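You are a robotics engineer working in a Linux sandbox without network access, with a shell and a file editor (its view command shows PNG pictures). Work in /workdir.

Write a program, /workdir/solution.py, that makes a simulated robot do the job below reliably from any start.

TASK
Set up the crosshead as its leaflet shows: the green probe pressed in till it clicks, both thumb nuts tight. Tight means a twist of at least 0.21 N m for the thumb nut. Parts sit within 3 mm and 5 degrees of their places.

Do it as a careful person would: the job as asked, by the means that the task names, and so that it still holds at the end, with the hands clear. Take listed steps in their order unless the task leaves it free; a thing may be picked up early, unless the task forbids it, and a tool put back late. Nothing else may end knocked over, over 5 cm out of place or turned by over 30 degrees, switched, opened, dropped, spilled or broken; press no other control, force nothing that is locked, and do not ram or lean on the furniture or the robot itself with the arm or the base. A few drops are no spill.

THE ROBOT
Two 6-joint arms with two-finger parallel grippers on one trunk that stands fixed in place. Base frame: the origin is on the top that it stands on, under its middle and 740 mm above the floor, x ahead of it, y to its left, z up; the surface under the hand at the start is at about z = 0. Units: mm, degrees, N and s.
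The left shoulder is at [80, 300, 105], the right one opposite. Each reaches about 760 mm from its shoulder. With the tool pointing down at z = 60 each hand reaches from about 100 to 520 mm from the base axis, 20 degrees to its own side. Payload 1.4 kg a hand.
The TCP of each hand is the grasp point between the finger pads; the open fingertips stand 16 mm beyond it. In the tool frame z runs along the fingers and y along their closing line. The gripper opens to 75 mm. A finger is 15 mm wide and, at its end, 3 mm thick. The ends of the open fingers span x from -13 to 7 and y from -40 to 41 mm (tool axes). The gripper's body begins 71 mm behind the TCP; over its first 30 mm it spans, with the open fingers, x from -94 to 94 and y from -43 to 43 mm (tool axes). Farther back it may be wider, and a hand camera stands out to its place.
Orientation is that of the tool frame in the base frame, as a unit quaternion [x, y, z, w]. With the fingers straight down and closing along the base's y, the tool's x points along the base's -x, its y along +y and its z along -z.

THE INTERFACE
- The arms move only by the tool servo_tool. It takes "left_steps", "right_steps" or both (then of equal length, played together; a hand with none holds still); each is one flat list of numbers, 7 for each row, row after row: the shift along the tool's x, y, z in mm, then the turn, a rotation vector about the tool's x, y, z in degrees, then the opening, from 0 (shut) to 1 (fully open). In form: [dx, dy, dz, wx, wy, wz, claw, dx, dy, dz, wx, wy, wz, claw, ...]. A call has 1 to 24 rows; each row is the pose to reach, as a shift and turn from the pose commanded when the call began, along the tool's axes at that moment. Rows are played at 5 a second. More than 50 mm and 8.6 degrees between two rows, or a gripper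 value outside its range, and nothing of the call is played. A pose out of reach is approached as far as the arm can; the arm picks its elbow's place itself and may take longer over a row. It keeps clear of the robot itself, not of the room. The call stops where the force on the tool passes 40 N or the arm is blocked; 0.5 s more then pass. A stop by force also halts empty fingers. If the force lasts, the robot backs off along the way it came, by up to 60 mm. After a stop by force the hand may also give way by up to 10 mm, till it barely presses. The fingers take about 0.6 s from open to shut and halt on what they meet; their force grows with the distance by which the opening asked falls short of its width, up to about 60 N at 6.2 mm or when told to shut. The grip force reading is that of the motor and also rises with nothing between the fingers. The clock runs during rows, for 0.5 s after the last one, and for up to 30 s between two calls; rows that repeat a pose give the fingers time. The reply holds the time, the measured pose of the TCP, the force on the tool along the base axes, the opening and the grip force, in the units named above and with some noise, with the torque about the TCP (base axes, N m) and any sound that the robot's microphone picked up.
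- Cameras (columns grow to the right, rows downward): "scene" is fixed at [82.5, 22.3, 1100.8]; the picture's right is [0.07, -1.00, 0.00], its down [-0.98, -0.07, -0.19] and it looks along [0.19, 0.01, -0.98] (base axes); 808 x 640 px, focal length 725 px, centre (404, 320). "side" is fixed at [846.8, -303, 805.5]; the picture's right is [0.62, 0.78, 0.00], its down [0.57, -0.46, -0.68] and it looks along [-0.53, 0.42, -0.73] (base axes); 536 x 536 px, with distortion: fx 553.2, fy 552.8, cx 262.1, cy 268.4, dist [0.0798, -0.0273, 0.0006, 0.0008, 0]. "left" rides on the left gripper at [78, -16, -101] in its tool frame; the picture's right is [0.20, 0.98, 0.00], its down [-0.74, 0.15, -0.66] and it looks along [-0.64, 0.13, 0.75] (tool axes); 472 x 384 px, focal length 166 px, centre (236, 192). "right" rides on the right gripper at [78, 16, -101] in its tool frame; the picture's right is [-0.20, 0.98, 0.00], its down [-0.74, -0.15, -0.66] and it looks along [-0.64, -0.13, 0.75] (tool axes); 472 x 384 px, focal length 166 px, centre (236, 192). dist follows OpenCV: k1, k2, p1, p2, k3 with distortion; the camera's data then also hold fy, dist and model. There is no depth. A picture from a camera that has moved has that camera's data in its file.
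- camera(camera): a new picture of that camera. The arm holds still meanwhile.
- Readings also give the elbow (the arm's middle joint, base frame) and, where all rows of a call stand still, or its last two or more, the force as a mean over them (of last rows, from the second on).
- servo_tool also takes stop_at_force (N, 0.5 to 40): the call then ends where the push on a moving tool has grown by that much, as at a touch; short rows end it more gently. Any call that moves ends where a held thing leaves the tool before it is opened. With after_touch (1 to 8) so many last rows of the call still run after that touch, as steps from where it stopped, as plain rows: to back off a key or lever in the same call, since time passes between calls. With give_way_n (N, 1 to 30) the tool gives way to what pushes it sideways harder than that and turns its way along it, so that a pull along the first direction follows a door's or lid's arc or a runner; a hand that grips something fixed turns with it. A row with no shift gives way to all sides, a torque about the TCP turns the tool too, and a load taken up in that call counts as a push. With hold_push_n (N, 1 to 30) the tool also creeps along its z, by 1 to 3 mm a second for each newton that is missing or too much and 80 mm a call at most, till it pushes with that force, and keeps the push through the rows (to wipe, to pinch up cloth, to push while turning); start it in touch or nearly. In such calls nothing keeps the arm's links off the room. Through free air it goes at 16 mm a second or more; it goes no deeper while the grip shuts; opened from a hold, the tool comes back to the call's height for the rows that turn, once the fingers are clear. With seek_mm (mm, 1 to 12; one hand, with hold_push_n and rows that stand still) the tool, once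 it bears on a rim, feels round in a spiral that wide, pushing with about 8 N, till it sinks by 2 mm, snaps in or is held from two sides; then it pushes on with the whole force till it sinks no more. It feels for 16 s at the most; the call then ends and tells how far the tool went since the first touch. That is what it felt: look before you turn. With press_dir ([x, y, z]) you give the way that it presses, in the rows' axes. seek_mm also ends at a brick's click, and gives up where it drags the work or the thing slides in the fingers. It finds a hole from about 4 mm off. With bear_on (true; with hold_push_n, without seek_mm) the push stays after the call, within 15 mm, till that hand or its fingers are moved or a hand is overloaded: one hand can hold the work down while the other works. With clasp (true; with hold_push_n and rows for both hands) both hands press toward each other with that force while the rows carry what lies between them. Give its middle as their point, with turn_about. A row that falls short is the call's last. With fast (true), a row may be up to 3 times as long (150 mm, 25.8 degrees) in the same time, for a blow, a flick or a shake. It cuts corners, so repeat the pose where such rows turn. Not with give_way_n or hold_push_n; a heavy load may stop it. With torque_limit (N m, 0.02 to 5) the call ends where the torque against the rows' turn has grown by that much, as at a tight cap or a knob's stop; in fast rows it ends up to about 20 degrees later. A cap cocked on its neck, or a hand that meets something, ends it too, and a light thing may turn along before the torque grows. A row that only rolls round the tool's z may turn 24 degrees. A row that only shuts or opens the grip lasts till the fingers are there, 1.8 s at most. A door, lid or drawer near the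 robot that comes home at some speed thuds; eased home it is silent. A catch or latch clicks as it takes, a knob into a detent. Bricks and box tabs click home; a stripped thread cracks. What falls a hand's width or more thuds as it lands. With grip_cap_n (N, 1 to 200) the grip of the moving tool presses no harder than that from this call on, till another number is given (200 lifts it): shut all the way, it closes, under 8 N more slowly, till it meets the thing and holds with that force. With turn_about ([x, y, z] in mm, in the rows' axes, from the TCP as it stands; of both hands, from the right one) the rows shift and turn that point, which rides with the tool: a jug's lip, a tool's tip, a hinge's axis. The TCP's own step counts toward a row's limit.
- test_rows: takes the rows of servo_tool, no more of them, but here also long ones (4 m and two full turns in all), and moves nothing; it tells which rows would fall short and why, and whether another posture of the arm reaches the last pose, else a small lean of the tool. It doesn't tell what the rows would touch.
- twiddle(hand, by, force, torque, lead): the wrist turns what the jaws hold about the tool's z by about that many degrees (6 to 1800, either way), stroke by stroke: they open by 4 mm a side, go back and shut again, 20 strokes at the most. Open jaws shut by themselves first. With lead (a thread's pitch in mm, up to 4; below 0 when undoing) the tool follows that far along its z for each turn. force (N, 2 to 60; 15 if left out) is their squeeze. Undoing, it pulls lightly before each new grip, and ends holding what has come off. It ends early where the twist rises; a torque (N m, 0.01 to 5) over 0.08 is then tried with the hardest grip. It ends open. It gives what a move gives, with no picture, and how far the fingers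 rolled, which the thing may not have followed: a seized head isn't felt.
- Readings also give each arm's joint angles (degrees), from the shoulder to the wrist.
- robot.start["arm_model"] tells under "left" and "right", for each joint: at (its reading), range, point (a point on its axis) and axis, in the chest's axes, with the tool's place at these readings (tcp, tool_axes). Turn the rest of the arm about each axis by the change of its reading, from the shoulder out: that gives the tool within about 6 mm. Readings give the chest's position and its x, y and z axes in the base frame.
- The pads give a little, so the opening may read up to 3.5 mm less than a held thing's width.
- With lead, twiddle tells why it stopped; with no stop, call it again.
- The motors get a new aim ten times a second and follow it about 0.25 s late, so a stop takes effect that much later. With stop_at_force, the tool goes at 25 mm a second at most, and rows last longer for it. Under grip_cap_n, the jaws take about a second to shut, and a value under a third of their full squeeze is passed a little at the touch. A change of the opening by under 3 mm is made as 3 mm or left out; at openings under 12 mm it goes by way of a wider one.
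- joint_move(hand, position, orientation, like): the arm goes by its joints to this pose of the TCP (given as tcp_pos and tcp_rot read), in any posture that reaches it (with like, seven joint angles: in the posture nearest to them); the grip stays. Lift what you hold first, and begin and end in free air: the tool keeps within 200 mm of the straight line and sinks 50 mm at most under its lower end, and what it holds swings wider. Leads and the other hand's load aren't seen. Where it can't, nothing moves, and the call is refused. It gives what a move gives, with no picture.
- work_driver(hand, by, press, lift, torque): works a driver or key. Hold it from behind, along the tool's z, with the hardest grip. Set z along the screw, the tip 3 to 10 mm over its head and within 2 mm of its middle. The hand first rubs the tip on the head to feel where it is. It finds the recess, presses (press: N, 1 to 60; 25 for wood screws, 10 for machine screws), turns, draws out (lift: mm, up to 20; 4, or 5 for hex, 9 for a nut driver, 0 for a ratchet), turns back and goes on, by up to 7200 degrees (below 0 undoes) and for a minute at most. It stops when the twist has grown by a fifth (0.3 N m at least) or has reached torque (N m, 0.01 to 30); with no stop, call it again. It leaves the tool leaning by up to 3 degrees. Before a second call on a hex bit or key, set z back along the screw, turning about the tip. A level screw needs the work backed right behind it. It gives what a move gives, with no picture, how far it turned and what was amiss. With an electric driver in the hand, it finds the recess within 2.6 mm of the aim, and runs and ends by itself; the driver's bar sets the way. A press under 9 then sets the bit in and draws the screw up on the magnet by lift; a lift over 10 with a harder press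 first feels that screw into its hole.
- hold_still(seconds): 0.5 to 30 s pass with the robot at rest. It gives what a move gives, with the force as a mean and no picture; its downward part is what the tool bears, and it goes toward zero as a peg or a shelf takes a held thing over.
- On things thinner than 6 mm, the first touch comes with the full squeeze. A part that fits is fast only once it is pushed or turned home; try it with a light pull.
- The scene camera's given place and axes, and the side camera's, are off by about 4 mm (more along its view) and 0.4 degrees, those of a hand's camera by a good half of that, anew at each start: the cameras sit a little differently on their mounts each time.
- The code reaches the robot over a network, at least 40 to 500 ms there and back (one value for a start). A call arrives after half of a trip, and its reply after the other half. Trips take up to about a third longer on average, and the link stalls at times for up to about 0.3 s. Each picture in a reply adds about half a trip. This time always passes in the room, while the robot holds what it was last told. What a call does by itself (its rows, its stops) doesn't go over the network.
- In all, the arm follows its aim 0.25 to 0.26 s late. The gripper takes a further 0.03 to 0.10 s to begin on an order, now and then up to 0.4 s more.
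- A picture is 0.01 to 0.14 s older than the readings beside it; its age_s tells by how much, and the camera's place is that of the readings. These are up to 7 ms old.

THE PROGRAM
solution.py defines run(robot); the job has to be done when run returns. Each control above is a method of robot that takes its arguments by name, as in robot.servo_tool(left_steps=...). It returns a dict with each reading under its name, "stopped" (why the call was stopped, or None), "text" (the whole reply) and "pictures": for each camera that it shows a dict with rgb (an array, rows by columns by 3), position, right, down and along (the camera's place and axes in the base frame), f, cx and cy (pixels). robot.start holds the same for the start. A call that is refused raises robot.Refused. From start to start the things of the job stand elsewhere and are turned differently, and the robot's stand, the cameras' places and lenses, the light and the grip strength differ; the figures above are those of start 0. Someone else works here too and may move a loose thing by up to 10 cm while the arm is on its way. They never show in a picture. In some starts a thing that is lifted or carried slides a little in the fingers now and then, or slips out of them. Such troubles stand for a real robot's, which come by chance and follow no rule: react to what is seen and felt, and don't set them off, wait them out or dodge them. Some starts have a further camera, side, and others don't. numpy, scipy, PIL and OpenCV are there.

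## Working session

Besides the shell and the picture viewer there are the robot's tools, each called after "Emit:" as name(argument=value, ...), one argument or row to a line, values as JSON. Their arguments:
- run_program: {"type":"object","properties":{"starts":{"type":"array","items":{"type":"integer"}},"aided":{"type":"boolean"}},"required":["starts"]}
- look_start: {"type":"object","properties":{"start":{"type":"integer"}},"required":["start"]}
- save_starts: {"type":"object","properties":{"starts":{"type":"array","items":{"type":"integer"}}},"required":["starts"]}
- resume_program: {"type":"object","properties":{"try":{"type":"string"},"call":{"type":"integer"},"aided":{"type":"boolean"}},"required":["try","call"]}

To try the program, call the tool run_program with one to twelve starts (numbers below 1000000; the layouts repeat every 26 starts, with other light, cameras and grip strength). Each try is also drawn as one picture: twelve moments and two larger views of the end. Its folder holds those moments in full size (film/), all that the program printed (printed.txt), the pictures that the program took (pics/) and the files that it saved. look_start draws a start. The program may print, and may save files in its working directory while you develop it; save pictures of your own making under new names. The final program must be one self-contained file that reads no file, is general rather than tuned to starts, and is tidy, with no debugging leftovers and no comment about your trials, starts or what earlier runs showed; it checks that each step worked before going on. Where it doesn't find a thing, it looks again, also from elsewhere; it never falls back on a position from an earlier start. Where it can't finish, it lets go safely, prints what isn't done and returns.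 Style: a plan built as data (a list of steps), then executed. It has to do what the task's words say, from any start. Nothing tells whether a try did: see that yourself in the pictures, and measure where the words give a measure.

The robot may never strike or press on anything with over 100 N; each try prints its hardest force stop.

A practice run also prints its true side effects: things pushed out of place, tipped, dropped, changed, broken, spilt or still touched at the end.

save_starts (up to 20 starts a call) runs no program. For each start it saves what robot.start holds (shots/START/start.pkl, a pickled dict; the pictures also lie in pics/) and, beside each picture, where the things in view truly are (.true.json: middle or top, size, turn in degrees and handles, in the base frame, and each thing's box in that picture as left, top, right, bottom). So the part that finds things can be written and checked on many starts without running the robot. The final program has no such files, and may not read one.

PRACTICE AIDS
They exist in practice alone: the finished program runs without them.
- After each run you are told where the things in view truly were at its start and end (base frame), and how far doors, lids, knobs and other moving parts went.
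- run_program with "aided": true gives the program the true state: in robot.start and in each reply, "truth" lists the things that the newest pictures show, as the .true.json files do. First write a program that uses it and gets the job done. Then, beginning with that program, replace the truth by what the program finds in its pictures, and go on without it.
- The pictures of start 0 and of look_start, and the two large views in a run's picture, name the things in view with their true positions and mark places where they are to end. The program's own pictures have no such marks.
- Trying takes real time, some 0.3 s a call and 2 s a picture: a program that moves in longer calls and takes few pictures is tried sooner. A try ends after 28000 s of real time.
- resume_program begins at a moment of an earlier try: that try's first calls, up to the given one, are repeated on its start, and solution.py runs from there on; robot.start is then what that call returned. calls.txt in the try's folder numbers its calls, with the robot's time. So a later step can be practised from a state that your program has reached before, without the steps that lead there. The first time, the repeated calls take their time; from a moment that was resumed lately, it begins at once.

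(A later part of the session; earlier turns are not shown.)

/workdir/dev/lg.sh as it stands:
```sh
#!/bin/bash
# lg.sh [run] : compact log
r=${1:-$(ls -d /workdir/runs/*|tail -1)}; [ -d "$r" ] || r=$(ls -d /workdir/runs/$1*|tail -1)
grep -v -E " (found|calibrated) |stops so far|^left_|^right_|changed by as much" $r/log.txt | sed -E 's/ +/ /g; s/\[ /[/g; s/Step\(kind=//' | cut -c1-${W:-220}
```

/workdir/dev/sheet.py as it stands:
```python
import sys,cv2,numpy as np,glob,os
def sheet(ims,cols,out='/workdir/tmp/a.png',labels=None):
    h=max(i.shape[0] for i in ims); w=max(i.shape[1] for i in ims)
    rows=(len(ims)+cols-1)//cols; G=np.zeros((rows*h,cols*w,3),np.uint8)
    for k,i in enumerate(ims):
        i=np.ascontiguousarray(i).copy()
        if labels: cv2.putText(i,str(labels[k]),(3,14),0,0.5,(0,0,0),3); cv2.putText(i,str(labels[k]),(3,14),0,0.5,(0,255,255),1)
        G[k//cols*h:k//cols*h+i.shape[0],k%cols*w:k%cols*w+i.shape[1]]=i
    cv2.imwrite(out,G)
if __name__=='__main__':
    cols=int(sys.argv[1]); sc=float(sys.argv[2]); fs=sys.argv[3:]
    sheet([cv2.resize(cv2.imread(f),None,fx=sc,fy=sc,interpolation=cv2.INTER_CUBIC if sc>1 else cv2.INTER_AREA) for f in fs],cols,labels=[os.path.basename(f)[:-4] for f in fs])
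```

Emit:
run_program(
  starts=[0,1,2,3,7,10,11,15,16,17,20,22],
  aided=true,
)

```text
start 0: the program ran to its end; ended at 1427 s after 1104 calls; force stops 0; side effects: none; picture: runs/034_start0/film.png
truly, at the start (base frame, mm): flow sleeve middle [339.0, 306.0, 20.0], turned -126.0 degrees; brass guider middle [468.0, 252.0, 22.0], turned -176.0 degrees; melt ring middle [242.0, 438.0, 8.0], turned 2.0 degrees; die carrier middle [524.0, 328.0, 11.0], turned 9.0 degrees; nosed die middle [230.0, 236.0, 13.0], turned -85.0 degrees; clamp plate middle [245.0, -90.0, 5.0], turned -106.0 degrees; thrust collar middle [448.0, 147.0, 5.0], turned 154.0 degrees; thrust collar middle [282.0, -207.0, 5.0], turned 37.0 degrees; cartridge heater middle [552.0, 87.0, 29.0], turned -161.0 degrees; cartridge heater middle [210.0, 9.0, 29.0], turned -168.0 degrees; cartridge heater middle [421.0, 26.0, 29.0], turned 98.0 degrees; cartridge heater middle [430.0, -316.0, 29.0], turned 170.0 degrees; thumb nut middle [325.0, -144.0, 7.0], turned 171.0 degrees; thumb nut middle [146.0, 137.0, 7.0], turned -137.0 degrees; heat probe middle [470.0, -5.0, 45.0], turned -90.0 degrees; die polish tin middle [680.0, -405.0, 18.0], turned -42.0 degrees
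truly, at the end (base frame, mm): flow sleeve middle [325.0, 125.0, 60.0], turned 145.0 degrees; brass guider middle [326.0, 125.0, 90.0], turned 108.0 degrees; melt ring middle [325.0, 124.0, 88.0], turned -108.0 degrees; die carrier middle [325.0, 124.0, 101.0], turned -8.0 degrees; nosed die middle [326.0, 125.0, 117.0], turned -38.0 degrees; clamp plate middle [326.0, 125.0, 126.0], turned -91.0 degrees; thrust collar middle [325.0, 83.0, 135.0], turned -167.0 degrees; thrust collar middle [325.0, 167.0, 136.0], turned 61.0 degrees; cartridge heater middle [285.0, 165.0, 61.0], turned -131.0 degrees; cartridge heater middle [365.0, 165.0, 61.0], turned -87.0 degrees; cartridge heater middle [365.0, 85.0, 61.0], turned 169.0 degrees; cartridge heater middle [285.0, 85.0, 61.0], turned 180.0 degrees; thumb nut middle [325.0, 83.0, 146.0], turned 26.0 degrees; thumb nut middle [325.0, 167.0, 148.0], turned 27.0 degrees; heat probe middle [283.0, 125.0, 69.0], turned -9.0 degrees
The crosshead is set up.

start 1: the program ran to its end; ended at 730 s after 376 calls; force stops 0; side effects: none; picture: runs/034_start1/film.png
truly, at the start (base frame, mm): flow sleeve middle [488.0, 87.0, 20.0], turned 98.0 degrees; brass guider middle [169.0, 221.0, 22.0], turned 98.0 degrees; melt ring middle [482.0, 192.0, 8.0], turned 86.0 degrees; die carrier middle [404.0, 273.0, 11.0], turned -112.0 degrees; nosed die middle [452.0, 419.0, 13.0], turned 93.0 degrees; clamp plate middle [370.0, -29.0, 5.0], turned 26.0 degrees; thrust collar middle [209.0, -64.0, 5.0], turned 8.0 degrees; thrust collar middle [329.0, -263.0, 5.0], turned -31.0 degrees; cartridge heater middle [318.0, -167.0, 29.0], turned 149.0 degrees; cartridge heater middle [501.0, -10.0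, 29.0], turned 106.0 degrees; cartridge heater middle [540.0, -47.0, 29.0], turned -94.0 degrees; cartridge heater middle [372.0, -157.0, 29.0], turned -88.0 degrees; thumb nut middle [151.0, 105.0, 7.0], turned -90.0 degrees; thumb nut middle [210.0, -119.0, 7.0], turned -153.0 degrees; heat probe middle [470.0, -5.0, 45.0], turned -90.0 degrees; crosshead leaflet middle [675.0, 164.0, 133.0], turned -91.0 degrees
truly, at the end (base frame, mm): flow sleeve middle [325.0, 125.0, 60.0], turned 38.0 degrees; brass guider middle [325.0, 125.0, 90.0], turned 9.0 degrees; melt ring middle [325.0, 126.0, 88.0], turned 16.0 degrees; die carrier middle [324.0, 126.0, 101.0], turned 178.0 degrees; nosed die middle [324.0, 126.0, 117.0], turned 12.0 degrees; clamp plate middle [370.0, -29.0, 5.0], turned 26.0 degrees; thrust collar middle [209.0, -64.0, 5.0], turned 8.0 degrees; thrust collar middle [329.0, -263.0, 5.0], turned -31.0 degrees; cartridge heater middle [365.0, 165.0, 61.0], turned 120.0 degrees; cartridge heater middle [501.0, -10.0, 29.0], turned 106.0 degrees; cartridge heater middle [365.0, 85.0, 61.0], turned -15.0 degrees; cartridge heater middle [285.0, 165.0, 61.0], turned -39.0 degrees; thumb nut middle [151.0, 105.0, 7.0], turned -90.0 degrees; thumb nut middle [210.0, -119.0, 7.0], turned -153.0 degrees; heat probe middle [470.0, -4.0, 45.0], turned -89.0 degrees
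Stopped: the left hand was held back. Not done: fit the heater, fit the probe, press the probe in, fit the plate, fit the collar, fit the collar, fit the nut, run the nut down, fit the nut, run the nut down, tighten the nut, tighten the nut, tighten the nut, clear the hands.

start 2: the program ran to its end; ended at 725 s after 521 calls; force stops 0; side effects: none; picture: runs/034_start2/film.png
truly, at the start (base frame, mm): flow sleeve middle [362.0, 373.0, 20.0], turned 159.0 degrees; brass guider middle [363.0, 286.0, 22.0], turned -138.0 degrees; melt ring middle [194.0, 58.0, 8.0], turned 44.0 degrees; die carrier middle [205.0, 326.0, 11.0], turned 148.0 degrees; nosed die middle [535.0, 462.0, 13.0], turned 108.0 degrees; clamp plate middle [289.0, -123.0, 5.0], turned -60.0 degrees; thrust collar middle [184.0, 239.0, 5.0], turned -128.0 degrees; thrust collar middle [354.0, -240.0, 5.0], turned -92.0 degrees; cartridge heater middle [478.0, 157.0, 29.0], turned 68.0 degrees; cartridge heater middle [88.0, -59.0, 29.0], turned -16.0 degrees; cartridge heater middle [509.0, 102.0, 29.0], turned 97.0 degrees; cartridge heater middle [521.0, 52.0, 29.0], turned 78.0 degrees; thumb nut middle [387.0, -94.0, 7.0], turned 106.0 degrees; thumb nut middle [400.0, 14.0, 7.0], turned -133.0 degrees; heat probe middle [470.0, -5.0, 45.0], turned -90.0 degrees; die polish tin middle [680.0, -405.0, 18.0], turned -42.0 degrees
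truly, at the end (base frame, mm): flow sleeve middle [325.0, 125.0, 60.0], turned 60.0 degrees; brass guider middle [324.0, 125.0, 90.0], turned 132.0 degrees; melt ring middle [324.0, 125.0, 88.0], turned 74.0 degrees; die carrier middle [324.0, 126.0, 101.0], turned 178.0 degrees; nosed die middle [323.0, 126.0, 117.0], turned 28.0 degrees; clamp plate middle [289.0, -123.0, 5.0], turned -60.0 degrees; thrust collar middle [184.0, 239.0, 5.0], turned -128.0 degrees; thrust collar middle [354.0, -240.0, 5.0], turned -92.0 degrees; cartridge heater middle [365.0, 85.0, 61.0], turned 68.0 degrees; cartridge heater middle [365.0, 165.0, 61.0], turned 4.0 degrees; cartridge heater middle [285.0, 165.0, 61.0], turned 136.0 degrees; cartridge heater middle [285.0, 85.0, 61.0], turned 77.0 degrees; thumb nut middle [387.0, -94.0, 7.0], turned 106.0 degrees; thumb nut middle [400.0, 14.0, 7.0], turned -133.0 degrees; heat probe middle [282.0, 125.0, 85.0], turned -48.0 degrees
Stopped: the left arm fell short: left hand out of reach, approached as far as the arm can. Not done: fit the probe, press the probe in, fit the plate, fit the collar, fit the collar, fit the nut, run the nut down, fit the nut, run the nut down, tighten the nut, tighten the nut, tighten the nut, clear the hands.

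start 3: the program ran to its end; ended at 1731 s after 1422 calls; force stops 0; side effects: none; picture: runs/034_start3/film.png
truly, at the start (base frame, mm): flow sleeve middle [476.0, 120.0, 20.0], turned -141.0 degrees; brass guider middle [125.0, 124.0, 22.0], turned -120.0 degrees; melt ring middle [389.0, 280.0, 8.0], turned -161.0 degrees; die carrier middle [264.0, 191.0, 11.0], turned 127.0 degrees; nosed die middle [506.0, 236.0, 13.0], turned -118.0 degrees; clamp plate middle [219.0, -38.0, 5.0], turned -60.0 degrees; thrust collar middle [170.0, 194.0, 5.0], turned -111.0 degrees; thrust collar middle [368.0, -284.0, 5.0], turned 52.0 degrees; cartridge heater middle [352.0, -139.0, 29.0], turned 85.0 degrees; cartridge heater middle [466.0, 17.0, 29.0], turned 101.0 degrees; cartridge heater middle [284.0, -131.0, 29.0], turned 120.0 degrees; cartridge heater middle [257.0, -307.0, 29.0], turned -175.0 degrees; thumb nut middle [602.0, -228.0, 7.0], turned -10.0 degrees; thumb nut middle [372.0, -61.0, 7.0], turned 26.0 degrees; heat probe middle [470.0, -55.0, 45.0], turned -90.0 degrees; copper paste tin middle [710.0, -345.0, 30.0], turned -52.0 degrees
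truly, at the end (base frame, mm): flow sleeve middle [325.0, 75.0, 60.0], turned 149.0 degrees; brass guider middle [325.0, 75.0, 90.0], turned -169.0 degrees; melt ring middle [325.0, 75.0, 88.0], turned 118.0 degrees; die carrier middle [325.0, 76.0, 101.0], turned 117.0 degrees; nosed die middle [326.0, 76.0, 117.0], turned -168.0 degrees; clamp plate middle [326.0, 75.0, 126.0], turned -90.0 degrees; thrust collar middle [325.0, 33.0, 135.0], turned -155.0 degrees; thrust collar middle [326.0, 117.0, 136.0], turned 111.0 degrees; cartridge heater middle [285.0, 115.0, 61.0], turned 125.0 degrees; cartridge heater middle [365.0, 35.0, 61.0], turned -178.0 degrees; cartridge heater middle [365.0, 115.0, 61.0], turned 61.0 degrees; cartridge heater middle [285.0, 35.0, 61.0], turned -135.0 degrees; thumb nut middle [325.0, 33.0, 146.0], turned -94.0 degrees; thumb nut middle [325.0, 117.0, 147.0], turned -121.0 degrees; heat probe middle [283.0, 75.0, 69.0], turned -119.0 degrees
The crosshead is set up.

start 7: the program ran to its end; ended at 939 s after 630 calls; force stops 0; side effects: none; picture: runs/034_start7/film.png
truly, at the start (base frame, mm): flow sleeve middle [627.0, 348.0, 20.0], turned -162.0 degrees; brass guider middle [431.0, 316.0, 22.0], turned 95.0 degrees; melt ring middle [197.0, 339.0, 8.0], turned -84.0 degrees; die carrier middle [519.0, 297.0, 11.0], turned -89.0 degrees; nosed die middle [340.0, 417.0, 13.0], turned 49.0 degrees; clamp plate middle [81.0, 128.0, 5.0], turned -119.0 degrees; thrust collar middle [264.0, -136.0, 5.0], turned 80.0 degrees; thrust collar middle [251.0, 89.0, 5.0], turned -32.0 degrees; cartridge heater middle [142.0, 23.0, 29.0], turned 156.0 degrees; cartridge heater middle [319.0, -97.0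, 29.0], turned -22.0 degrees; cartridge heater middle [304.0, -196.0, 29.0], turned 97.0 degrees; cartridge heater middle [469.0, 111.0, 29.0], turned -125.0 degrees; thumb nut middle [419.0, 95.0, 7.0], turned -112.0 degrees; thumb nut middle [128.0, -81.0, 7.0], turned -95.0 degrees; heat probe middle [329.0, 18.0, 45.0], turned -135.0 degrees; copper paste tin middle [293.0, -357.0, 30.0], turned -97.0 degrees
truly, at the end (base frame, mm): flow sleeve middle [318.0, 212.0, 60.0], turned -137.0 degrees; brass guider middle [318.0, 211.0, 90.0], turned 144.0 degrees; melt ring middle [319.0, 211.0, 88.0], turned -97.0 degrees; die carrier middle [319.0, 211.0, 101.0], turned -61.0 degrees; nosed die middle [318.0, 211.0, 117.0], turned 61.0 degrees; clamp plate middle [317.0, 211.0, 126.0], turned 45.0 degrees; thrust collar middle [288.0, 183.0, 136.0], turned 134.0 degrees; thrust collar middle [348.0, 242.0, 136.0], turned 2.0 degrees; cartridge heater middle [375.0, 212.0, 61.0], turned -150.0 degrees; cartridge heater middle [319.0, 155.0, 61.0], turned 33.0 degrees; cartridge heater middle [262.0, 212.0, 61.0], turned -148.0 degrees; cartridge heater middle [318.0, 269.0, 61.0], turned -25.0 degrees; thumb nut middle [111.0, 389.0, 14.0], turned 37.0 degrees; thumb nut middle [128.0, -81.0, 7.0], turned -95.0 degrees; heat probe middle [288.0, 242.0, 69.0], turned -129.0 degrees
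Stopped: the fingers missed the nut. Not done: run the nut down, fit the nut, run the nut down, tighten the nut, tighten the nut, tighten the nut, clear the hands.

start 10: the program ran to its end; ended at 721 s after 365 calls; force stops 0; side effects: none; picture: runs/034_start10/film.png
truly, at the start (base frame, mm): flow sleeve middle [211.0, -85.0, 20.0], turned 60.0 degrees; brass guider middle [178.0, -151.0, 22.0], turned -55.0 degrees; melt ring middle [480.0, -138.0, 8.0], turned -139.0 degrees; die carrier middle [285.0, 33.0, 11.0], turned -80.0 degrees; nosed die middle [397.0, 39.0, 13.0], turned -82.0 degrees; clamp plate middle [258.0, -359.0, 5.0], turned 162.0 degrees; thrust collar middle [495.0, -261.0, 5.0], turned 57.0 degrees; thrust collar middle [471.0, -25.0, 5.0], turned -8.0 degrees; cartridge heater middle [366.0, -9.0, 29.0], turned 171.0 degrees; cartridge heater middle [322.0, -76.0, 29.0], turned 55.0 degrees; cartridge heater middle [578.0, -463.0, 29.0], turned 1.0 degrees; cartridge heater middle [666.0, -409.0, 29.0], turned 172.0 degrees; thumb nut middle [556.0, -86.0, 7.0], turned -24.0 degrees; thumb nut middle [453.0, -451.0, 7.0], turned 124.0 degrees; heat probe middle [548.0, -166.0, 45.0], turned -45.0 degrees; tooling clipboard middle [244.0, 392.0, 6.0], turned -38.0 degrees
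truly, at the end (base frame, mm): flow sleeve middle [354.0, -177.0, 60.0], turned -35.0 degrees; melt ring middle [353.0, -177.0, 88.0], turned -164.0 degrees; die carrier middle [352.0, -177.0, 101.0], turned -156.0 degrees; nosed die middle [352.0, -177.0, 117.0], turned -137.0 degrees; clamp plate middle [258.0, -359.0, 5.0], turned 162.0 degrees; thrust collar middle [495.0, -261.0, 5.0], turned 57.0 degrees; thrust collar middle [471.0, -25.0, 5.0], turned -8.0 degrees; cartridge heater middle [353.0, -121.0, 61.0], turned 117.0 degrees; cartridge heater middle [322.0, -76.0, 29.0], turned 55.0 degrees; cartridge heater middle [410.0, -177.0, 61.0], turned -15.0 degrees; cartridge heater middle [297.0, -176.0, 61.0], turned -161.0 degrees; thumb nut middle [556.0, -86.0, 7.0], turned -24.0 degrees; thumb nut middle [453.0, -451.0, 7.0], turned 124.0 degrees; heat probe middle [548.0, -166.0, 45.0], turned -45.0 degrees
Stopped: the heater is not where it was seen. Not done: fit the heater, fit the probe, press the probe in, fit the plate, fit the collar, fit the collar, fit the nut, run the nut down, fit the nut, run the nut down, tighten the nut, tighten the nut, tighten the nut, clear the hands.

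start 11: the program ran to its end; ended at 404 s after 161 calls; force stops 0; side effects: none; picture: runs/034_start11/film.png
truly, at the start (base frame, mm): flow sleeve middle [391.0, 186.0, 20.0], turned 139.0 degrees; brass guider middle [474.0, 91.0, 22.0], turned -105.0 degrees; melt ring middle [419.0, 15.0, 8.0], turned -139.0 degrees; die carrier middle [320.0, 53.0, 11.0], turned 53.0 degrees; nosed die middle [161.0, 125.0, 13.0], turned 88.0 degrees; clamp plate middle [307.0, -335.0, 5.0], turned -29.0 degrees; thrust collar middle [144.0, -106.0, 5.0], turned -18.0 degrees; thrust collar middle [619.0, -392.0, 5.0], turned 127.0 degrees; cartridge heater middle [314.0, -441.0, 29.0], turned 56.0 degrees; cartridge heater middle [542.0, -325.0, 29.0], turned -92.0 degrees; cartridge heater middle [196.0, -165.0, 29.0], turned 82.0 degrees; cartridge heater middle [408.0, -400.0, 29.0], turned 142.0 degrees; thumb nut middle [509.0, -254.0, 7.0], turned -163.0 degrees; thumb nut middle [259.0, -442.0, 7.0], turned 95.0 degrees; heat probe middle [470.0, -305.0, 45.0], turned -90.0 degrees; tooling clipboard middle [650.0, 305.0, 6.0], turned -83.0 degrees
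truly, at the end (base frame, mm): flow sleeve middle [325.0, -175.0, 60.0], turned -170.0 degrees; brass guider middle [474.0, 91.0, 22.0], turned -105.0 degrees; melt ring middle [419.0, 15.0, 8.0], turned -139.0 degrees; die carrier middle [320.0, 53.0, 11.0], turned 53.0 degrees; nosed die middle [161.0, 125.0, 13.0], turned 88.0 degrees; clamp plate middle [307.0, -335.0, 5.0], turned -29.0 degrees; thrust collar middle [144.0, -106.0, 5.0], turned -18.0 degrees; thrust collar middle [619.0, -392.0, 5.0], turned 127.0 degrees; cartridge heater middle [314.0, -441.0, 29.0], turned 56.0 degrees; cartridge heater middle [542.0, -325.0, 29.0], turned -92.0 degrees; cartridge heater middle [196.0, -165.0, 29.0], turned 82.0 degrees; cartridge heater middle [408.0, -400.0, 29.0], turned 142.0 degrees; thumb nut middle [509.0, -254.0, 7.0], turned -163.0 degrees; thumb nut middle [259.0, -442.0, 7.0], turned 95.0 degrees; heat probe middle [470.0, -305.0, 45.0], turned -90.0 degrees
Stopped: the left arm fell short: it was held back. Not done: fit the guider, fit the ring, fit the carrier, fit the die, fit the heater, fit the heater, fit the heater, fit the heater, fit the probe, press the probe in, fit the plate, fit the collar, fit the collar, fit the nut, run the nut down, fit the nut, run the nut down, tighten the nut, tighten the nut, tighten the nut, clear the hands.

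start 15: the program ran to its end; ended at 1108 s after 754 calls; force stops 0; side effects: none; picture: runs/034_start15/film.png
truly, at the start (base frame, mm): flow sleeve middle [485.0, 170.0, 20.0], turned -103.0 degrees; brass guider middle [179.0, 184.0, 22.0], turned -26.0 degrees; melt ring middle [397.0, -15.0, 8.0], turned 115.0 degrees; die carrier middle [476.0, 315.0, 11.0], turned 155.0 degrees; nosed die middle [370.0, 282.0, 13.0], turned -22.0 degrees; clamp plate middle [287.0, -193.0, 5.0], turned 2.0 degrees; thrust collar middle [257.0, -133.0, 5.0], turned -134.0 degrees; thrust collar middle [304.0, -43.0, 5.0], turned -10.0 degrees; cartridge heater middle [439.0, 48.0, 29.0], turned -92.0 degrees; cartridge heater middle [99.0, 79.0, 29.0], turned -72.0 degrees; cartridge heater middle [540.0, -18.0, 29.0], turned -100.0 degrees; cartridge heater middle [605.0, -245.0, 29.0], turned 90.0 degrees; thumb nut middle [624.0, -177.0, 7.0], turned -72.0 degrees; thumb nut middle [239.0, 6.0, 7.0], turned 153.0 degrees; heat probe middle [470.0, -5.0, 45.0], turned -90.0 degrees; crosshead leaflet middle [685.0, 141.0, 133.0], turned -91.0 degrees
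truly, at the end (base frame, mm): flow sleeve middle [325.0, 125.0, 60.0], turned -173.0 degrees; brass guider middle [326.0, 125.0, 90.0], turned -105.0 degrees; melt ring middle [326.0, 126.0, 88.0], turned 132.0 degrees; die carrier middle [326.0, 126.0, 101.0], turned 86.0 degrees; nosed die middle [326.0, 126.0, 117.0], turned -80.0 degrees; clamp plate middle [325.0, 125.0, 126.0], turned 91.0 degrees; thrust collar middle [325.0, 84.0, 136.0], turned -116.0 degrees; thrust collar middle [325.0, 166.0, 136.0], turned 24.0 degrees; cartridge heater middle [365.0, 85.0, 61.0], turned -62.0 degrees; cartridge heater middle [365.0, 165.0, 61.0], turned -22.0 degrees; cartridge heater middle [285.0, 165.0, 61.0], turned -84.0 degrees; cartridge heater middle [285.0, 85.0, 61.0], turned 119.0 degrees; thumb nut middle [488.0, 310.0, 7.0], turned -62.0 degrees; thumb nut middle [325.0, 167.0, 148.0], turned 98.0 degrees; heat probe middle [283.0, 125.0, 69.0], turned -50.0 degrees
Stopped: the fingers missed the nut. Not done: run the nut down, tighten the nut, tighten the nut, tighten the nut, clear the hands.

start 16: the program ran to its end; ended at 608 s after 357 calls; force stops 0; side effects: none; picture: runs/034_start16/film.png
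truly, at the start (base frame, mm): flow sleeve middle [273.0, 301.0, 20.0], turned -73.0 degrees; brass guider middle [347.0, 344.0, 22.0], turned 81.0 degrees; melt ring middle [456.0, 112.0, 8.0], turned 178.0 degrees; die carrier middle [213.0, 389.0, 11.0], turned 49.0 degrees; nosed die middle [492.0, 238.0, 13.0], turned 168.0 degrees; clamp plate middle [100.0, 3.0, 5.0], turned -107.0 degrees; thrust collar middle [430.0, 253.0, 5.0], turned -86.0 degrees; thrust collar middle [385.0, -94.0, 5.0], turned 69.0 degrees; cartridge heater middle [301.0, 32.0, 29.0], turned -76.0 degrees; cartridge heater middle [531.0, -179.0, 29.0], turned 66.0 degrees; cartridge heater middle [196.0, 22.0, 29.0], turned 174.0 degrees; cartridge heater middle [474.0, 32.0, 29.0], turned -135.0 degrees; thumb nut middle [276.0, -103.0, 7.0], turned 67.0 degrees; thumb nut middle [288.0, -23.0, 7.0], turned 93.0 degrees; heat probe middle [470.0, -5.0, 45.0], turned -90.0 degrees; crosshead leaflet middle [678.0, 203.0, 133.0], turned -89.0 degrees
truly, at the end (base frame, mm): flow sleeve middle [325.0, 125.0, 60.0], turned -173.0 degrees; melt ring middle [324.0, 125.0, 88.0], turned 86.0 degrees; die carrier middle [324.0, 125.0, 101.0], turned -82.0 degrees; nosed die middle [324.0, 125.0, 117.0], turned 117.0 degrees; clamp plate middle [100.0, 3.0, 5.0], turned -107.0 degrees; thrust collar middle [430.0, 253.0, 5.0], turned -86.0 degrees; thrust collar middle [385.0, -94.0, 5.0], turned 69.0 degrees; cartridge heater middle [301.0, 32.0, 29.0], turned -76.0 degrees; cartridge heater middle [365.0, 85.0, 61.0], turned 156.0 degrees; cartridge heater middle [365.0, 165.0, 61.0], turned -96.0 degrees; cartridge heater middle [285.0, 165.0, 61.0], turned -55.0 degrees; thumb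 nut middle [276.0, -103.0, 7.0], turned 67.0 degrees; thumb nut middle [288.0, -23.0, 7.0], turned 93.0 degrees; heat probe middle [470.0, -5.0, 45.0], turned -90.0 degrees
Stopped: the heater is not where it was seen. Not done: fit the heater, fit the probe, press the probe in, fit the plate, fit the collar, fit the collar, fit the nut, run the nut down, fit the nut, run the nut down, tighten the nut, tighten the nut, tighten the nut, clear the hands.

start 17: the program ran to its end; ended at 956 s after 506 calls; force stops 0; side effects: none; picture: runs/034_start17/film.png
truly, at the start (base frame, mm): flow sleeve middle [562.0, 528.0, 20.0], turned -146.0 degrees; brass guider middle [511.0, 337.0, 22.0], turned -164.0 degrees; melt ring middle [340.0, 371.0, 8.0], turned -178.0 degrees; die carrier middle [294.0, 537.0, 11.0], turned -166.0 degrees; nosed die middle [173.0, 260.0, 13.0], turned 115.0 degrees; clamp plate middle [492.0, 233.0, 5.0], turned -168.0 degrees; thrust collar middle [619.0, -38.0, 5.0], turned -15.0 degrees; thrust collar middle [418.0, 99.0, 5.0], turned -87.0 degrees; cartridge heater middle [519.0, 122.0, 29.0], turned -126.0 degrees; cartridge heater middle [361.0, 75.0, 29.0], turned -29.0 degrees; cartridge heater middle [357.0, 16.0, 29.0], turned -106.0 degrees; cartridge heater middle [305.0, -170.0, 29.0], turned -153.0 degrees; thumb nut middle [204.0, 53.0, 7.0], turned -138.0 degrees; thumb nut middle [304.0, 66.0, 7.0], turned -77.0 degrees; heat probe middle [470.0, 95.0, 45.0], turned -90.0 degrees; crosshead leaflet middle [665.0, 263.0, 133.0], turned -90.0 degrees
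truly, at the end (base frame, mm): 
Stopped: the collar is not where it was seen. Not done: fit the collar, fit the nut, run the nut down, fit the nut, run the nut down, tighten the nut, tighten the nut, tighten the nut, clear the hands.

start 20: the program ran to its end; ended at 459 s after 265 calls; force stops 0; side effects: none; picture: runs/034_start20/film.png
truly, at the start (base frame, mm): flow sleeve middle [202.0, -166.0, 20.0], turned -40.0 degrees; brass guider middle [171.0, 46.0, 22.0], turned -72.0 degrees; melt ring middle [278.0, -287.0, 8.0], turned 7.0 degrees; die carrier middle [268.0, 1.0, 11.0], turned -117.0 degrees; nosed die middle [84.0, -122.0, 13.0], turned -53.0 degrees; clamp plate middle [577.0, -333.0, 5.0], turned 138.0 degrees; thrust collar middle [474.0, -116.0, 5.0], turned 70.0 degrees; thrust collar middle [266.0, -378.0, 5.0], turned 50.0 degrees; cartridge heater middle [585.0, -477.0, 29.0], turned 64.0 degrees; cartridge heater middle [440.0, -223.0, 29.0], turned -176.0 degrees; cartridge heater middle [411.0, -40.0, 29.0], turned -121.0 degrees; cartridge heater middle [482.0, -373.0, 29.0], turned -99.0 degrees; thumb nut middle [476.0, -268.0, 7.0], turned -50.0 degrees; thumb nut middle [501.0, -463.0, 7.0], turned -84.0 degrees; heat probe middle [548.0, -166.0, 45.0], turned -45.0 degrees; tooling clipboard middle [244.0, 392.0, 6.0], turned -38.0 degrees
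truly, at the end (base frame, mm): flow sleeve middle [353.0, -177.0, 60.0], turned -105.0 degrees; brass guider middle [353.0, -177.0, 90.0], turned 163.0 degrees; melt ring middle [353.0, -177.0, 88.0], turned 62.0 degrees; die carrier middle [353.0, -178.0, 101.0], turned 158.0 degrees; nosed die middle [354.0, -177.0, 117.0], turned -138.0 degrees; clamp plate middle [577.0, -333.0, 5.0], turned 138.0 degrees; thrust collar middle [474.0, -116.0, 5.0], turned 70.0 degrees; thrust collar middle [266.0, -378.0, 5.0], turned 50.0 degrees; cartridge heater middle [297.0, -176.0, 61.0], turned 119.0 degrees; cartridge heater middle [440.0, -223.0, 29.0], turned -176.0 degrees; cartridge heater middle [410.0, -177.0, 61.0], turned -137.0 degrees; cartridge heater middle [353.0, -120.0, 61.0], turned -24.0 degrees; thumb nut middle [476.0, -268.0, 7.0], turned -50.0 degrees; thumb nut middle [501.0, -463.0, 7.0], turned -84.0 degrees; heat probe middle [548.0, -166.0, 45.0], turned -45.0 degrees
Stopped: the heater is out of reach. Not done: fit the heater, fit the probe, press the probe in, fit the plate, fit the collar, fit the collar, fit the nut, run the nut down, fit the nut, run the nut down, tighten the nut, tighten the nut, tighten the nut, clear the hands.

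start 22: the program ran to its end; ended at 740 s after 520 calls; force stops 0; side effects: none; picture: runs/034_start22/film.png
truly, at the start (base frame, mm): flow sleeve middle [400.0, 460.0, 20.0], turned -129.0 degrees; brass guider middle [377.0, 232.0, 22.0], turned 81.0 degrees; melt ring middle [506.0, 251.0, 8.0], turned -1.0 degrees; die carrier middle [431.0, 335.0, 11.0], turned -99.0 degrees; nosed die middle [475.0, 136.0, 13.0], turned -43.0 degrees; clamp plate middle [300.0, -104.0, 5.0], turned -96.0 degrees; thrust collar middle [400.0, -249.0, 5.0], turned 97.0 degrees; thrust collar middle [184.0, 188.0, 5.0], turned -47.0 degrees; cartridge heater middle [445.0, 221.0, 29.0], turned -89.0 degrees; cartridge heater middle [424.0, 35.0, 29.0], turned -171.0 degrees; cartridge heater middle [546.0, 38.0, 29.0], turned -173.0 degrees; cartridge heater middle [524.0, 130.0, 29.0], turned -151.0 degrees; thumb nut middle [261.0, -300.0, 7.0], turned 74.0 degrees; thumb nut middle [369.0, -58.0, 7.0], turned 153.0 degrees; heat probe middle [470.0, -5.0, 45.0], turned -90.0 degrees; die polish tin middle [680.0, -405.0, 18.0], turned -42.0 degrees
truly, at the end (base frame, mm): flow sleeve middle [325.0, 125.0, 60.0], turned 121.0 degrees; brass guider middle [325.0, 125.0, 90.0], turned -79.0 degrees; melt ring middle [325.0, 125.0, 88.0], turned -66.0 degrees; die carrier middle [325.0, 125.0, 101.0], turned -169.0 degrees; nosed die middle [324.0, 125.0, 117.0], turned -104.0 degrees; clamp plate middle [300.0, -104.0, 5.0], turned -96.0 degrees; thrust collar middle [400.0, -249.0, 5.0], turned 97.0 degrees; thrust collar middle [184.0, 188.0, 5.0], turned -47.0 degrees; cartridge heater middle [365.0, 165.0, 61.0], turned -59.0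 degrees; cartridge heater middle [365.0, 85.0, 61.0], turned -102.0 degrees; cartridge heater middle [285.0, 85.0, 61.0], turned -146.0 degrees; cartridge heater middle [285.0, 165.0, 61.0], turned -121.0 degrees; thumb nut middle [261.0, -300.0, 7.0], turned 74.0 degrees; thumb nut middle [369.0, -58.0, 7.0], turned 153.0 degrees; heat probe middle [282.0, 125.0, 86.0], turned -46.0 degrees
Stopped: the probe stands too high. Not done: fit the probe, press the probe in, fit the plate, fit the collar, fit the collar, fit the nut, run the nut down, fit the nut, run the nut down, tighten the nut, tighten the nut, tighten the nut, clear the hands.
```

```bash
cd /workdir/dev; cat > tr.sh <<'EOF'
#!/bin/bash
# tr.sh run : troubles with hold lines before
W=${W:-150} /workdir/dev/lg.sh $1 | grep -E " hold |TROUBLE|set down|STOPPED|KEY|rake|pushing|strokes" | awk '/ hold /{h=$0;next}{if(h!=""){print h;h=""};print}'
EOF
chmod +x tr.sh; for s in 1 2 7 10 11; do echo "== $s"; ./tr.sh 034_start$s/ 2>/dev/null || true; done 2>&1 | head -5; for s in 1 2 7 10 11; do echo "== $s"; ./tr.sh /workdir/runs/034_start$s; done
```

```text
== 1
== 2
== 7
== 10
== 11
== 1
274 t447 hold heater left 6.29 tilt 35 [2.28 0. 43.15] -10 10 bank 0.00
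278 t455 TROUBLE the heater is not where it was seen
284 t470 rake left 15.26 [0.71 -0.53 -0.46] [0.71 -0.53 -0.46] [0.71 -0.53 -0.46] [-0.02 0.64 -0.77] [inf 15.80 15.26]
287 t494 TROUBLE the heater is not where it was seen
295 t515 hold heater right 6.02 tilt 40 [3.08 0. 43.54] 20 30 bank 0.00
300 t534 TROUBLE the heater is not where it was seen
309 t558 hold heater right 6.40 tilt 40 [3.08 0. 43.54] 0 30 bank 0.00
323 t587 TROUBLE the right hand was held back
334 t610 hold heater right 18.90 tilt -20 [-2.07 0. 42.57] -65 -185 bank 0.00
338 t630 TROUBLE the heater is not where it was seen
346 t649 hold heater left 5.11 tilt 35 [2.28 0. 43.15] -70 10 bank -0.00
351 t667 TROUBLE the heater is not where it was seen
359 t690 hold heater left 12.07 tilt 30 [1.51 0. 42.75] -40 10 bank 0.00
372 t718 TROUBLE the left hand was held back
== 2
320 t431 hold probe left 6.95 tilt 25 [0.81 0. 37.32] -40 0 bank -0.00
350 t475 TROUBLE the probe stands too high
355 t488 hold probe left 10.87 tilt 55 [5.38 0. 39.51] 0 0 bank 0.00
383 t526 TROUBLE the probe stands too high
388 t538 hold probe right 11.53 tilt 40 [3.08 0. 38.54] 0 0 bank 0.00
462 t626 TROUBLE the probe stands too high
468 t641 hold probe right 14.24 tilt 68 [6.7 0. 40.08] 0 0 bank 0.00
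503 t694 TROUBLE the probe stands too high
506 t701 KEY servo_tool left hand out of reach, approached as far as the arm can row 18 (row 18: the arm would meet the other arm; short by 13.0 mm an
506 t701 TROUBLE the left arm fell short: left hand out of reach, approached as far as the arm can
508 t703 KEY servo_tool right hand out of reach, approached as far as the arm can row 1 (row 1: the arm would meet the other arm; short by 7.0 mm and 
510 t705 KEY servo_tool left hand out of reach, approached as far as the arm can row 1 (row 1: the arm would meet the other arm; short by 14.0 mm and 
510 t705 TROUBLE the left arm fell short: left hand out of reach, approached as far as the arm can
512 t707 KEY servo_tool right hand out of reach, approached as far as the arm can row 1 (row 1: the arm would meet the other arm; short by 8.0 mm and 
514 t708 KEY servo_tool left hand out of reach, approached as far as the arm can row 1 (row 1: the arm would meet the other arm; short by 13.0 mm and 
514 t708 TROUBLE the left arm fell short: left hand out of reach, approached as far as the arm can
516 t710 KEY servo_tool right hand out of reach, approached as far as the arm can row 1 (row 1: the arm would meet the other arm; short by 6.0 mm and 
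== 7
38 t92 hold sleeve left 4.06 tilt 35 [2.28 0. 35.15] 0 bank 0.00
50 t109 set down [460. 450. 0.] 0.00 [5.40]
317 t468 hold probe left 5.87 tilt 25 [0.81 0. 37.32] -50 -45 bank 0.00
343 t502 pushing left 5.06 [5.33 -4.74 113.01 69.76 90.49 59.44] [0. -0. -1.]
356 t522 KEY servo_tool heard snap
440 t632 hold nut left 3.56 tilt 10 [-0.69 0. 6.46] -20 -15 bank -0.00
543 t740 KEY servo_tool heard thud
545 t741 strokes left 0.00 69.70 -90.30
551 t750 TROUBLE the fingers missed the nut
556 t762 strokes left 0.00 69.70 -90.30
563 t779 TROUBLE the fingers missed the nut
568 t790 strokes left 0.00 39.70 -120.30
576 t809 TROUBLE the fingers missed the nut
581 t820 strokes left 0.00 39.70 -120.30
590 t840 TROUBLE the fingers missed the nut
595 t852 strokes left 0.00 9.70 -120.30
602 t870 TROUBLE the fingers missed the nut
607 t882 strokes left 0.00 9.70 -120.30
614 t900 TROUBLE the fingers missed the nut
619 t911 strokes left 0.00 -20.30 -120.30
626 t930 TROUBLE the fingers missed the nut
== 10
199 t315 hold heater right 3.84 tilt 30 [1.51 0. 42.75] -20 bank -0.00
216 t348 set down [250. 0. 0.] 0.00 [6.88]
255 t403 hold heater right 6.62 tilt 45 [3.89 0. 43.89] -10 15 bank -0.00
281 t440 rake left 17.24 [0.74 -0.4 -0.54] [0.72 -0.38 -0.57] [0.72 -0.38 -0.57] [-0.18 0.66 -0.73] [inf 17.24 inf 17.89 inf 33.82 32.29]
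286 t478 TROUBLE the heater is not where it was seen
291 t490 hold heater left 23.00 tilt 65 [6.5 0. 50.98] -45 -10 bank 0.00
294 t505 TROUBLE the heater is not where it was seen
299 t518 hold heater right 5.51 tilt 35 [2.28 0. 43.15] 50 55 bank 0.00
303 t532 TROUBLE the heater is not where it was seen
312 t556 hold heater right 7.84 tilt 50 [4.66 0. 44.21] -10 35 bank -0.00
317 t574 TROUBLE the heater is not where it was seen
326 t596 hold heater right 17.79 tilt -40 [-4.62 0. 50.82] 59 -105 bank -0.00
331 t616 TROUBLE the heater is not where it was seen
342 t640 hold heater right 5.21 tilt 35 [2.28 0. 43.15] 30 55 bank 0.00
347 t658 TROUBLE the heater is not where it was seen
356 t678 rake left 3.51 [0.57 0.05 -0.82] [0.57 0.05 -0.82] [0.57 0.05 -0.82] [0.66 0.56 0.5 ] [3.51 4.84 5.16 6.31 6.89 4.22 5.73 5.72 7.34 7.24]
361 t710 TROUBLE the heater is not where it was seen
== 11
5 t19 STOPPED stopped in row 22 (left hand): the arm was blocked; the commanded pose is now the measured one
5 t19 TROUBLE the left arm fell short: stopped in row 22 (left hand): the arm was blocked; the commanded pose is now the measured one
9 t32 STOPPED stopped in row 22 (left hand): the arm was blocked; the commanded pose is now the measured one
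9 t32 TROUBLE the left arm fell short: stopped in row 22 (left hand): the arm was blocked; the commanded pose is now the measured one
32 t91 TROUBLE the left arm fell short: it was held back
48 t132 hold sleeve left 0.87 tilt 10 [-0.69 0. 32.96] -20 bank -0.00
60 t149 set down [220. 0. 0.] 0.00 [5.06]
102 t208 hold guider left 20.54 tilt -33 [-3.58 0. 16.03] 80 -185 bank 0.00
106 t226 TROUBLE the left arm fell short: it was held back
112 t238 hold guider left 20.54 tilt -33 [-3.58 0. 16.03] 80 -185 bank 0.00
114 t252 TROUBLE the left arm fell short: it was held back
120 t265 hold guider left 20.54 tilt -33 [-3.58 0. 16.03] 80 -185 bank 0.00
122 t281 TROUBLE the left arm fell short: it was held back
128 t294 hold guider left 20.54 tilt -33 [-3.58 0. 16.03] 80 -185 bank 0.00
130 t309 TROUBLE the left arm fell short: it was held back
137 t322 hold guider left 20.76 tilt -30 [-3.25 0. 15.75] 80 -185 bank 0.00
139 t336 TROUBLE the left arm fell short: it was held back
147 t350 hold guider left 20.99 tilt -27 [-2.92 0. 15.46] 80 -185 bank 0.00
149 t366 TROUBLE the left arm fell short: it was held back
155 t379 hold guider left 20.54 tilt -33 [-3.58 0. 16.03] 80 -185 bank 0.00
157 t394 TROUBLE the left arm fell short: it was held back
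```

```bash
cd /workdir/dev; for s in 0 3 15 16 17 20 22; do echo "== $s"; W=110 ./tr.sh /workdir/runs/034_start$s; done; cd ../runs; python ../dev/sheet.py 3 0.66 $(for s in 1 10 16 17 20 11; do ls 034_start$s/pics/*scene.png | sed -n 3p; done)
```

```text
== 0
301 t393 hold probe left 6.97 tilt 30 [1.51 0. 37.75] -40 0 bank -0.00
339 t440 TROUBLE the probe stands too high
344 t452 hold probe right 11.43 tilt 40 [3.08 0. 38.54] 0 0 bank -0.00
372 t487 TROUBLE the probe stands too high
378 t502 hold probe left 11.50 tilt 60 [6. 0. 39.76] 0 0 bank -0.00
409 t538 TROUBLE the probe stands too high
414 t550 hold probe right 15.65 tilt 68 [6.7 0. 40.08] 5 5 bank -0.00
516 t654 TROUBLE the probe does not go in
517 t655 set down [284.07 119.86 60.75] 40.00 [20.21 20.21]
531 t681 hold probe left 20.56 tilt 40 [3.08 0. 38.54] -25 -25 bank 0.00
560 t720 TROUBLE the probe stands too high
565 t732 hold probe right 16.22 tilt -27 [-2.92 0. 38.46] -180 -180 bank 0.00
594 t774 pushing left 4.92 [45.68 8.13 99.63 70.8 90.2 -50.83] [0. -0. -1.]
611 t802 KEY servo_tool heard snap
699 t897 hold nut left 3.36 tilt 15 [-0.32 0. 6.92] -30 -30 bank -0.00
728 t928 strokes left 0.00 52.67 -107.33
793 t1044 hold nut left 4.10 tilt 25 [0.81 0. 7.82] -60 -50 bank -0.00
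823 t1073 strokes left 5.00 40.19 -119.81
888 t1189 strokes left 5.00 40.19 -119.81
1002 t1319 strokes left 0.00 52.67 -107.33
1087 t1404 strokes left 5.00 40.19 -119.81
== 3
289 t374 hold probe right 7.57 tilt 30 [1.51 0. 37.75] 30 0 bank 0.00
317 t404 TROUBLE the probe stands too high
322 t418 hold probe left 7.05 tilt 25 [0.81 0. 37.32] 0 0 bank -0.00
350 t451 pushing left 5.60 [50.67 13.32 93.23 69.02 90.53 -44.92] [0.06 -0.06 -1. ]
361 t467 KEY servo_tool heard snap
457 t575 hold nut left 3.86 tilt 20 [0.19 0. 7.38] -30 -30 bank -0.00
557 t669 TROUBLE the nut does not go in
559 t671 set down [130. 90. 0.] 0.00 [3.79]
571 t691 hold nut left 3.78 tilt 15 [-0.32 0. 6.92] -60 -60 bank -0.00
609 t732 TROUBLE the left hand was held back
610 t734 set down [310. 270. 0.] 0.00 [3.82]
623 t755 hold nut left 3.83 tilt 20 [0.19 0. 7.38] -10 0 bank -0.00
655 t790 strokes left 5.00 45.12 -34.88
833 t1055 hold nut right 5.10 tilt 25 [0.81 0. 7.82] 10 50 bank 0.00
943 t1158 TROUBLE the nut does not go in
945 t1160 set down [130. 90. 0.] 80.00 [3.58]
959 t1182 hold nut left 3.58 tilt 20 [0.19 0. 7.38] -50 -40 bank -0.00
998 t1225 strokes left 15.00 19.30 -110.70
1090 t1379 strokes left 15.00 19.30 -110.70
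1243 t1548 strokes left 5.00 45.12 -34.88
1406 t1708 strokes left 15.00 19.30 -110.70
== 15
91 t140 hold ring left 5.07 tilt 10 [-0.69 0. 3.96] -150 -80 bank 0.00
95 t147 TROUBLE the ring is not where it was seen
101 t163 hold ring left 3.36 tilt 10 [-0.69 0. 3.96] -20 -80 bank -0.00
113 t187 STOPPED stopped in row 5 (left hand): the held thing left the tool; the commanded pose is now the mea
113 t187 TROUBLE the ring slipped out of the fingers
172 t282 hold die left 2.67 tilt 10 [-0.69 0. 11.46] 0 -70 bank 0.00
183 t295 STOPPED stopped in row 5 (left hand): the held thing left the tool; the commanded pose is now the mea
183 t295 TROUBLE the die slipped out of the fingers
349 t496 hold probe left 6.68 tilt 25 [0.81 0. 37.32] -40 0 bank 0.00
379 t536 pushing left 4.55 [46.07 6.7 101.01 68.99 89.21 -45.37] [0. -0. -1.]
390 t551 KEY servo_tool heard snap
480 t663 hold nut left 2.89 tilt 15 [-0.32 0. 6.92] -70 -30 bank -0.00
541 t718 strokes left 0.00 54.23 -105.77
607 t834 hold nut right 6.18 tilt 40 [3.08 0. 9.04] 40 50 bank 0.00
660 t893 strokes left 5.00 41.11 -118.89
671 t915 TROUBLE the fingers missed the nut
676 t927 strokes left 5.00 36.11 -128.89
684 t945 TROUBLE the fingers missed the nut
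689 t957 strokes left 5.00 11.11 -148.89
696 t974 TROUBLE the fingers missed the nut
701 t986 strokes left 5.00 6.11 -148.89
709 t1005 TROUBLE the fingers missed the nut
714 t1016 strokes left 5.00 -18.89 -148.89
721 t1034 TROUBLE the fingers missed the nut
726 t1046 strokes left 5.00 -48.89 -148.89
736 t1067 TROUBLE the fingers missed the nut
741 t1079 strokes left 35.00 41.11 -123.89
750 t1098 TROUBLE the fingers missed the nut
== 16
258 t339 hold heater right 6.32 tilt 40 [3.08 0. 43.54] 30 30 bank -0.00
263 t353 TROUBLE the heater is not where it was seen
269 t366 hold heater left 5.50 tilt 35 [2.28 0. 43.15] 10 10 bank 0.00
272 t377 TROUBLE the heater is not where it was seen
280 t395 rake left 11.51 [0.64 -0.37 -0.68] [0.61 -0.35 -0.71] [0.59 -0.34 -0.74] [-0.59 0.34 -0.74] [inf inf 
285 t430 TROUBLE the heater is not where it was seen
294 t450 rake left 6.61 [0.79 0.03 -0.61] [0.79 0.03 -0.61] [0.79 0.03 -0.61] [-0.54 0.48 -0.69] [6.61 7.42 8.
299 t475 TROUBLE the heater is not where it was seen
309 t494 hold heater left 5.53 tilt 0 [-1. 0. 40.] 10 -150 bank -0.00
313 t508 TROUBLE the heater is not where it was seen
333 t538 hold heater left 5.73 tilt 0 [-1. 0. 40.] -170 -150 bank -0.00
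337 t551 TROUBLE the heater is not where it was seen
350 t586 hold heater left 18.06 tilt -38 [-4.27 0. 50.57] 35 -160 bank -0.00
353 t599 TROUBLE the heater is not where it was seen
== 17
32 t83 hold sleeve left 3.76 tilt 30 [1.51 0. 34.75] 20 bank -0.00
44 t101 set down [160. 150. 0.] 0.00 [5.36]
293 t486 hold probe left 5.96 tilt 25 [0.81 0. 37.32] -30 0 bank -0.00
323 t529 pushing left 5.14 [27.73 -5.88 114.25 70.52 88.49 -63.36] [0. -0. -1.]
335 t550 KEY servo_tool heard snap
399 t646 hold collar right 7.88 tilt 45 [3.89 0. 5.89] 60 60 bank 0.00
405 t663 TROUBLE the collar is not where it was seen
414 t687 hold collar right 13.88 tilt 45 [3.89 0. 5.89] 60 60 bank 0.00
421 t708 TROUBLE the collar is not where it was seen
434 t744 rake right 6.83 [0.89 0.04 -0.46] [0.89 0.04 -0.46] [0.89 0.04 -0.46] [0.38 0.52 0.77] [inf inf inf i
437 t758 TROUBLE the collar is not where it was seen
450 t793 hold collar right 7.71 tilt 45 [3.89 0. 5.89] 0 60 bank 0.00
455 t805 TROUBLE the collar is not where it was seen
468 t841 rake right 6.11 [0.89 0.01 -0.46] [0.89 0.01 -0.46] [0.89 0.01 -0.46] [0.39 0.5 0.77] [inf inf inf in
471 t856 TROUBLE the collar is not where it was seen
484 t891 hold collar right 7.95 tilt 45 [3.89 0. 5.89] -30 60 bank 0.00
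487 t901 TROUBLE the collar is not where it was seen
499 t934 hold collar left 4.49 tilt 30 [1.51 0. 4.75] 20 -20 bank 0.00
502 t944 TROUBLE the collar is not where it was seen
== 20
223 t339 hold heater right 4.74 tilt 35 [2.28 0. 43.15] -20 35 bank -0.00
253 t379 TROUBLE the heater is out of reach
258 t398 TROUBLE the heater is out of reach
259 t398 TROUBLE the heater is out of reach
260 t398 TROUBLE the heater is out of reach
261 t398 TROUBLE the heater is out of reach
262 t398 TROUBLE the heater is out of reach
263 t398 TROUBLE the heater is out of reach
== 22
273 t374 hold probe left 6.96 tilt 30 [1.51 0. 37.75] -40 0 bank -0.00
301 t406 TROUBLE the probe stands too high
306 t418 hold probe left 11.60 tilt 60 [6. 0. 39.76] 0 0 bank 0.00
335 t455 TROUBLE the probe stands too high
340 t467 hold probe right 11.84 tilt 45 [3.89 0. 38.89] 0 0 bank 0.00
382 t517 TROUBLE the probe stands too high
388 t531 hold probe right 16.61 tilt -27 [-2.92 0. 38.46] -180 -180 bank -0.00
419 t575 TROUBLE the probe stands too high
425 t592 hold probe left 18.62 tilt 38 [2.68 0. 38.35] -25 -25 bank 0.00
452 t630 TROUBLE the probe stands too high
457 t642 hold probe left 18.79 tilt 25 [0.81 0. 37.32] 0 0 bank 0.00
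483 t679 TROUBLE the probe stands too high
488 t690 hold probe right 19.80 tilt 28 [1.15 0. 37.54] 20 20 bank -0.00
516 t729 TROUBLE the probe stands too high
```

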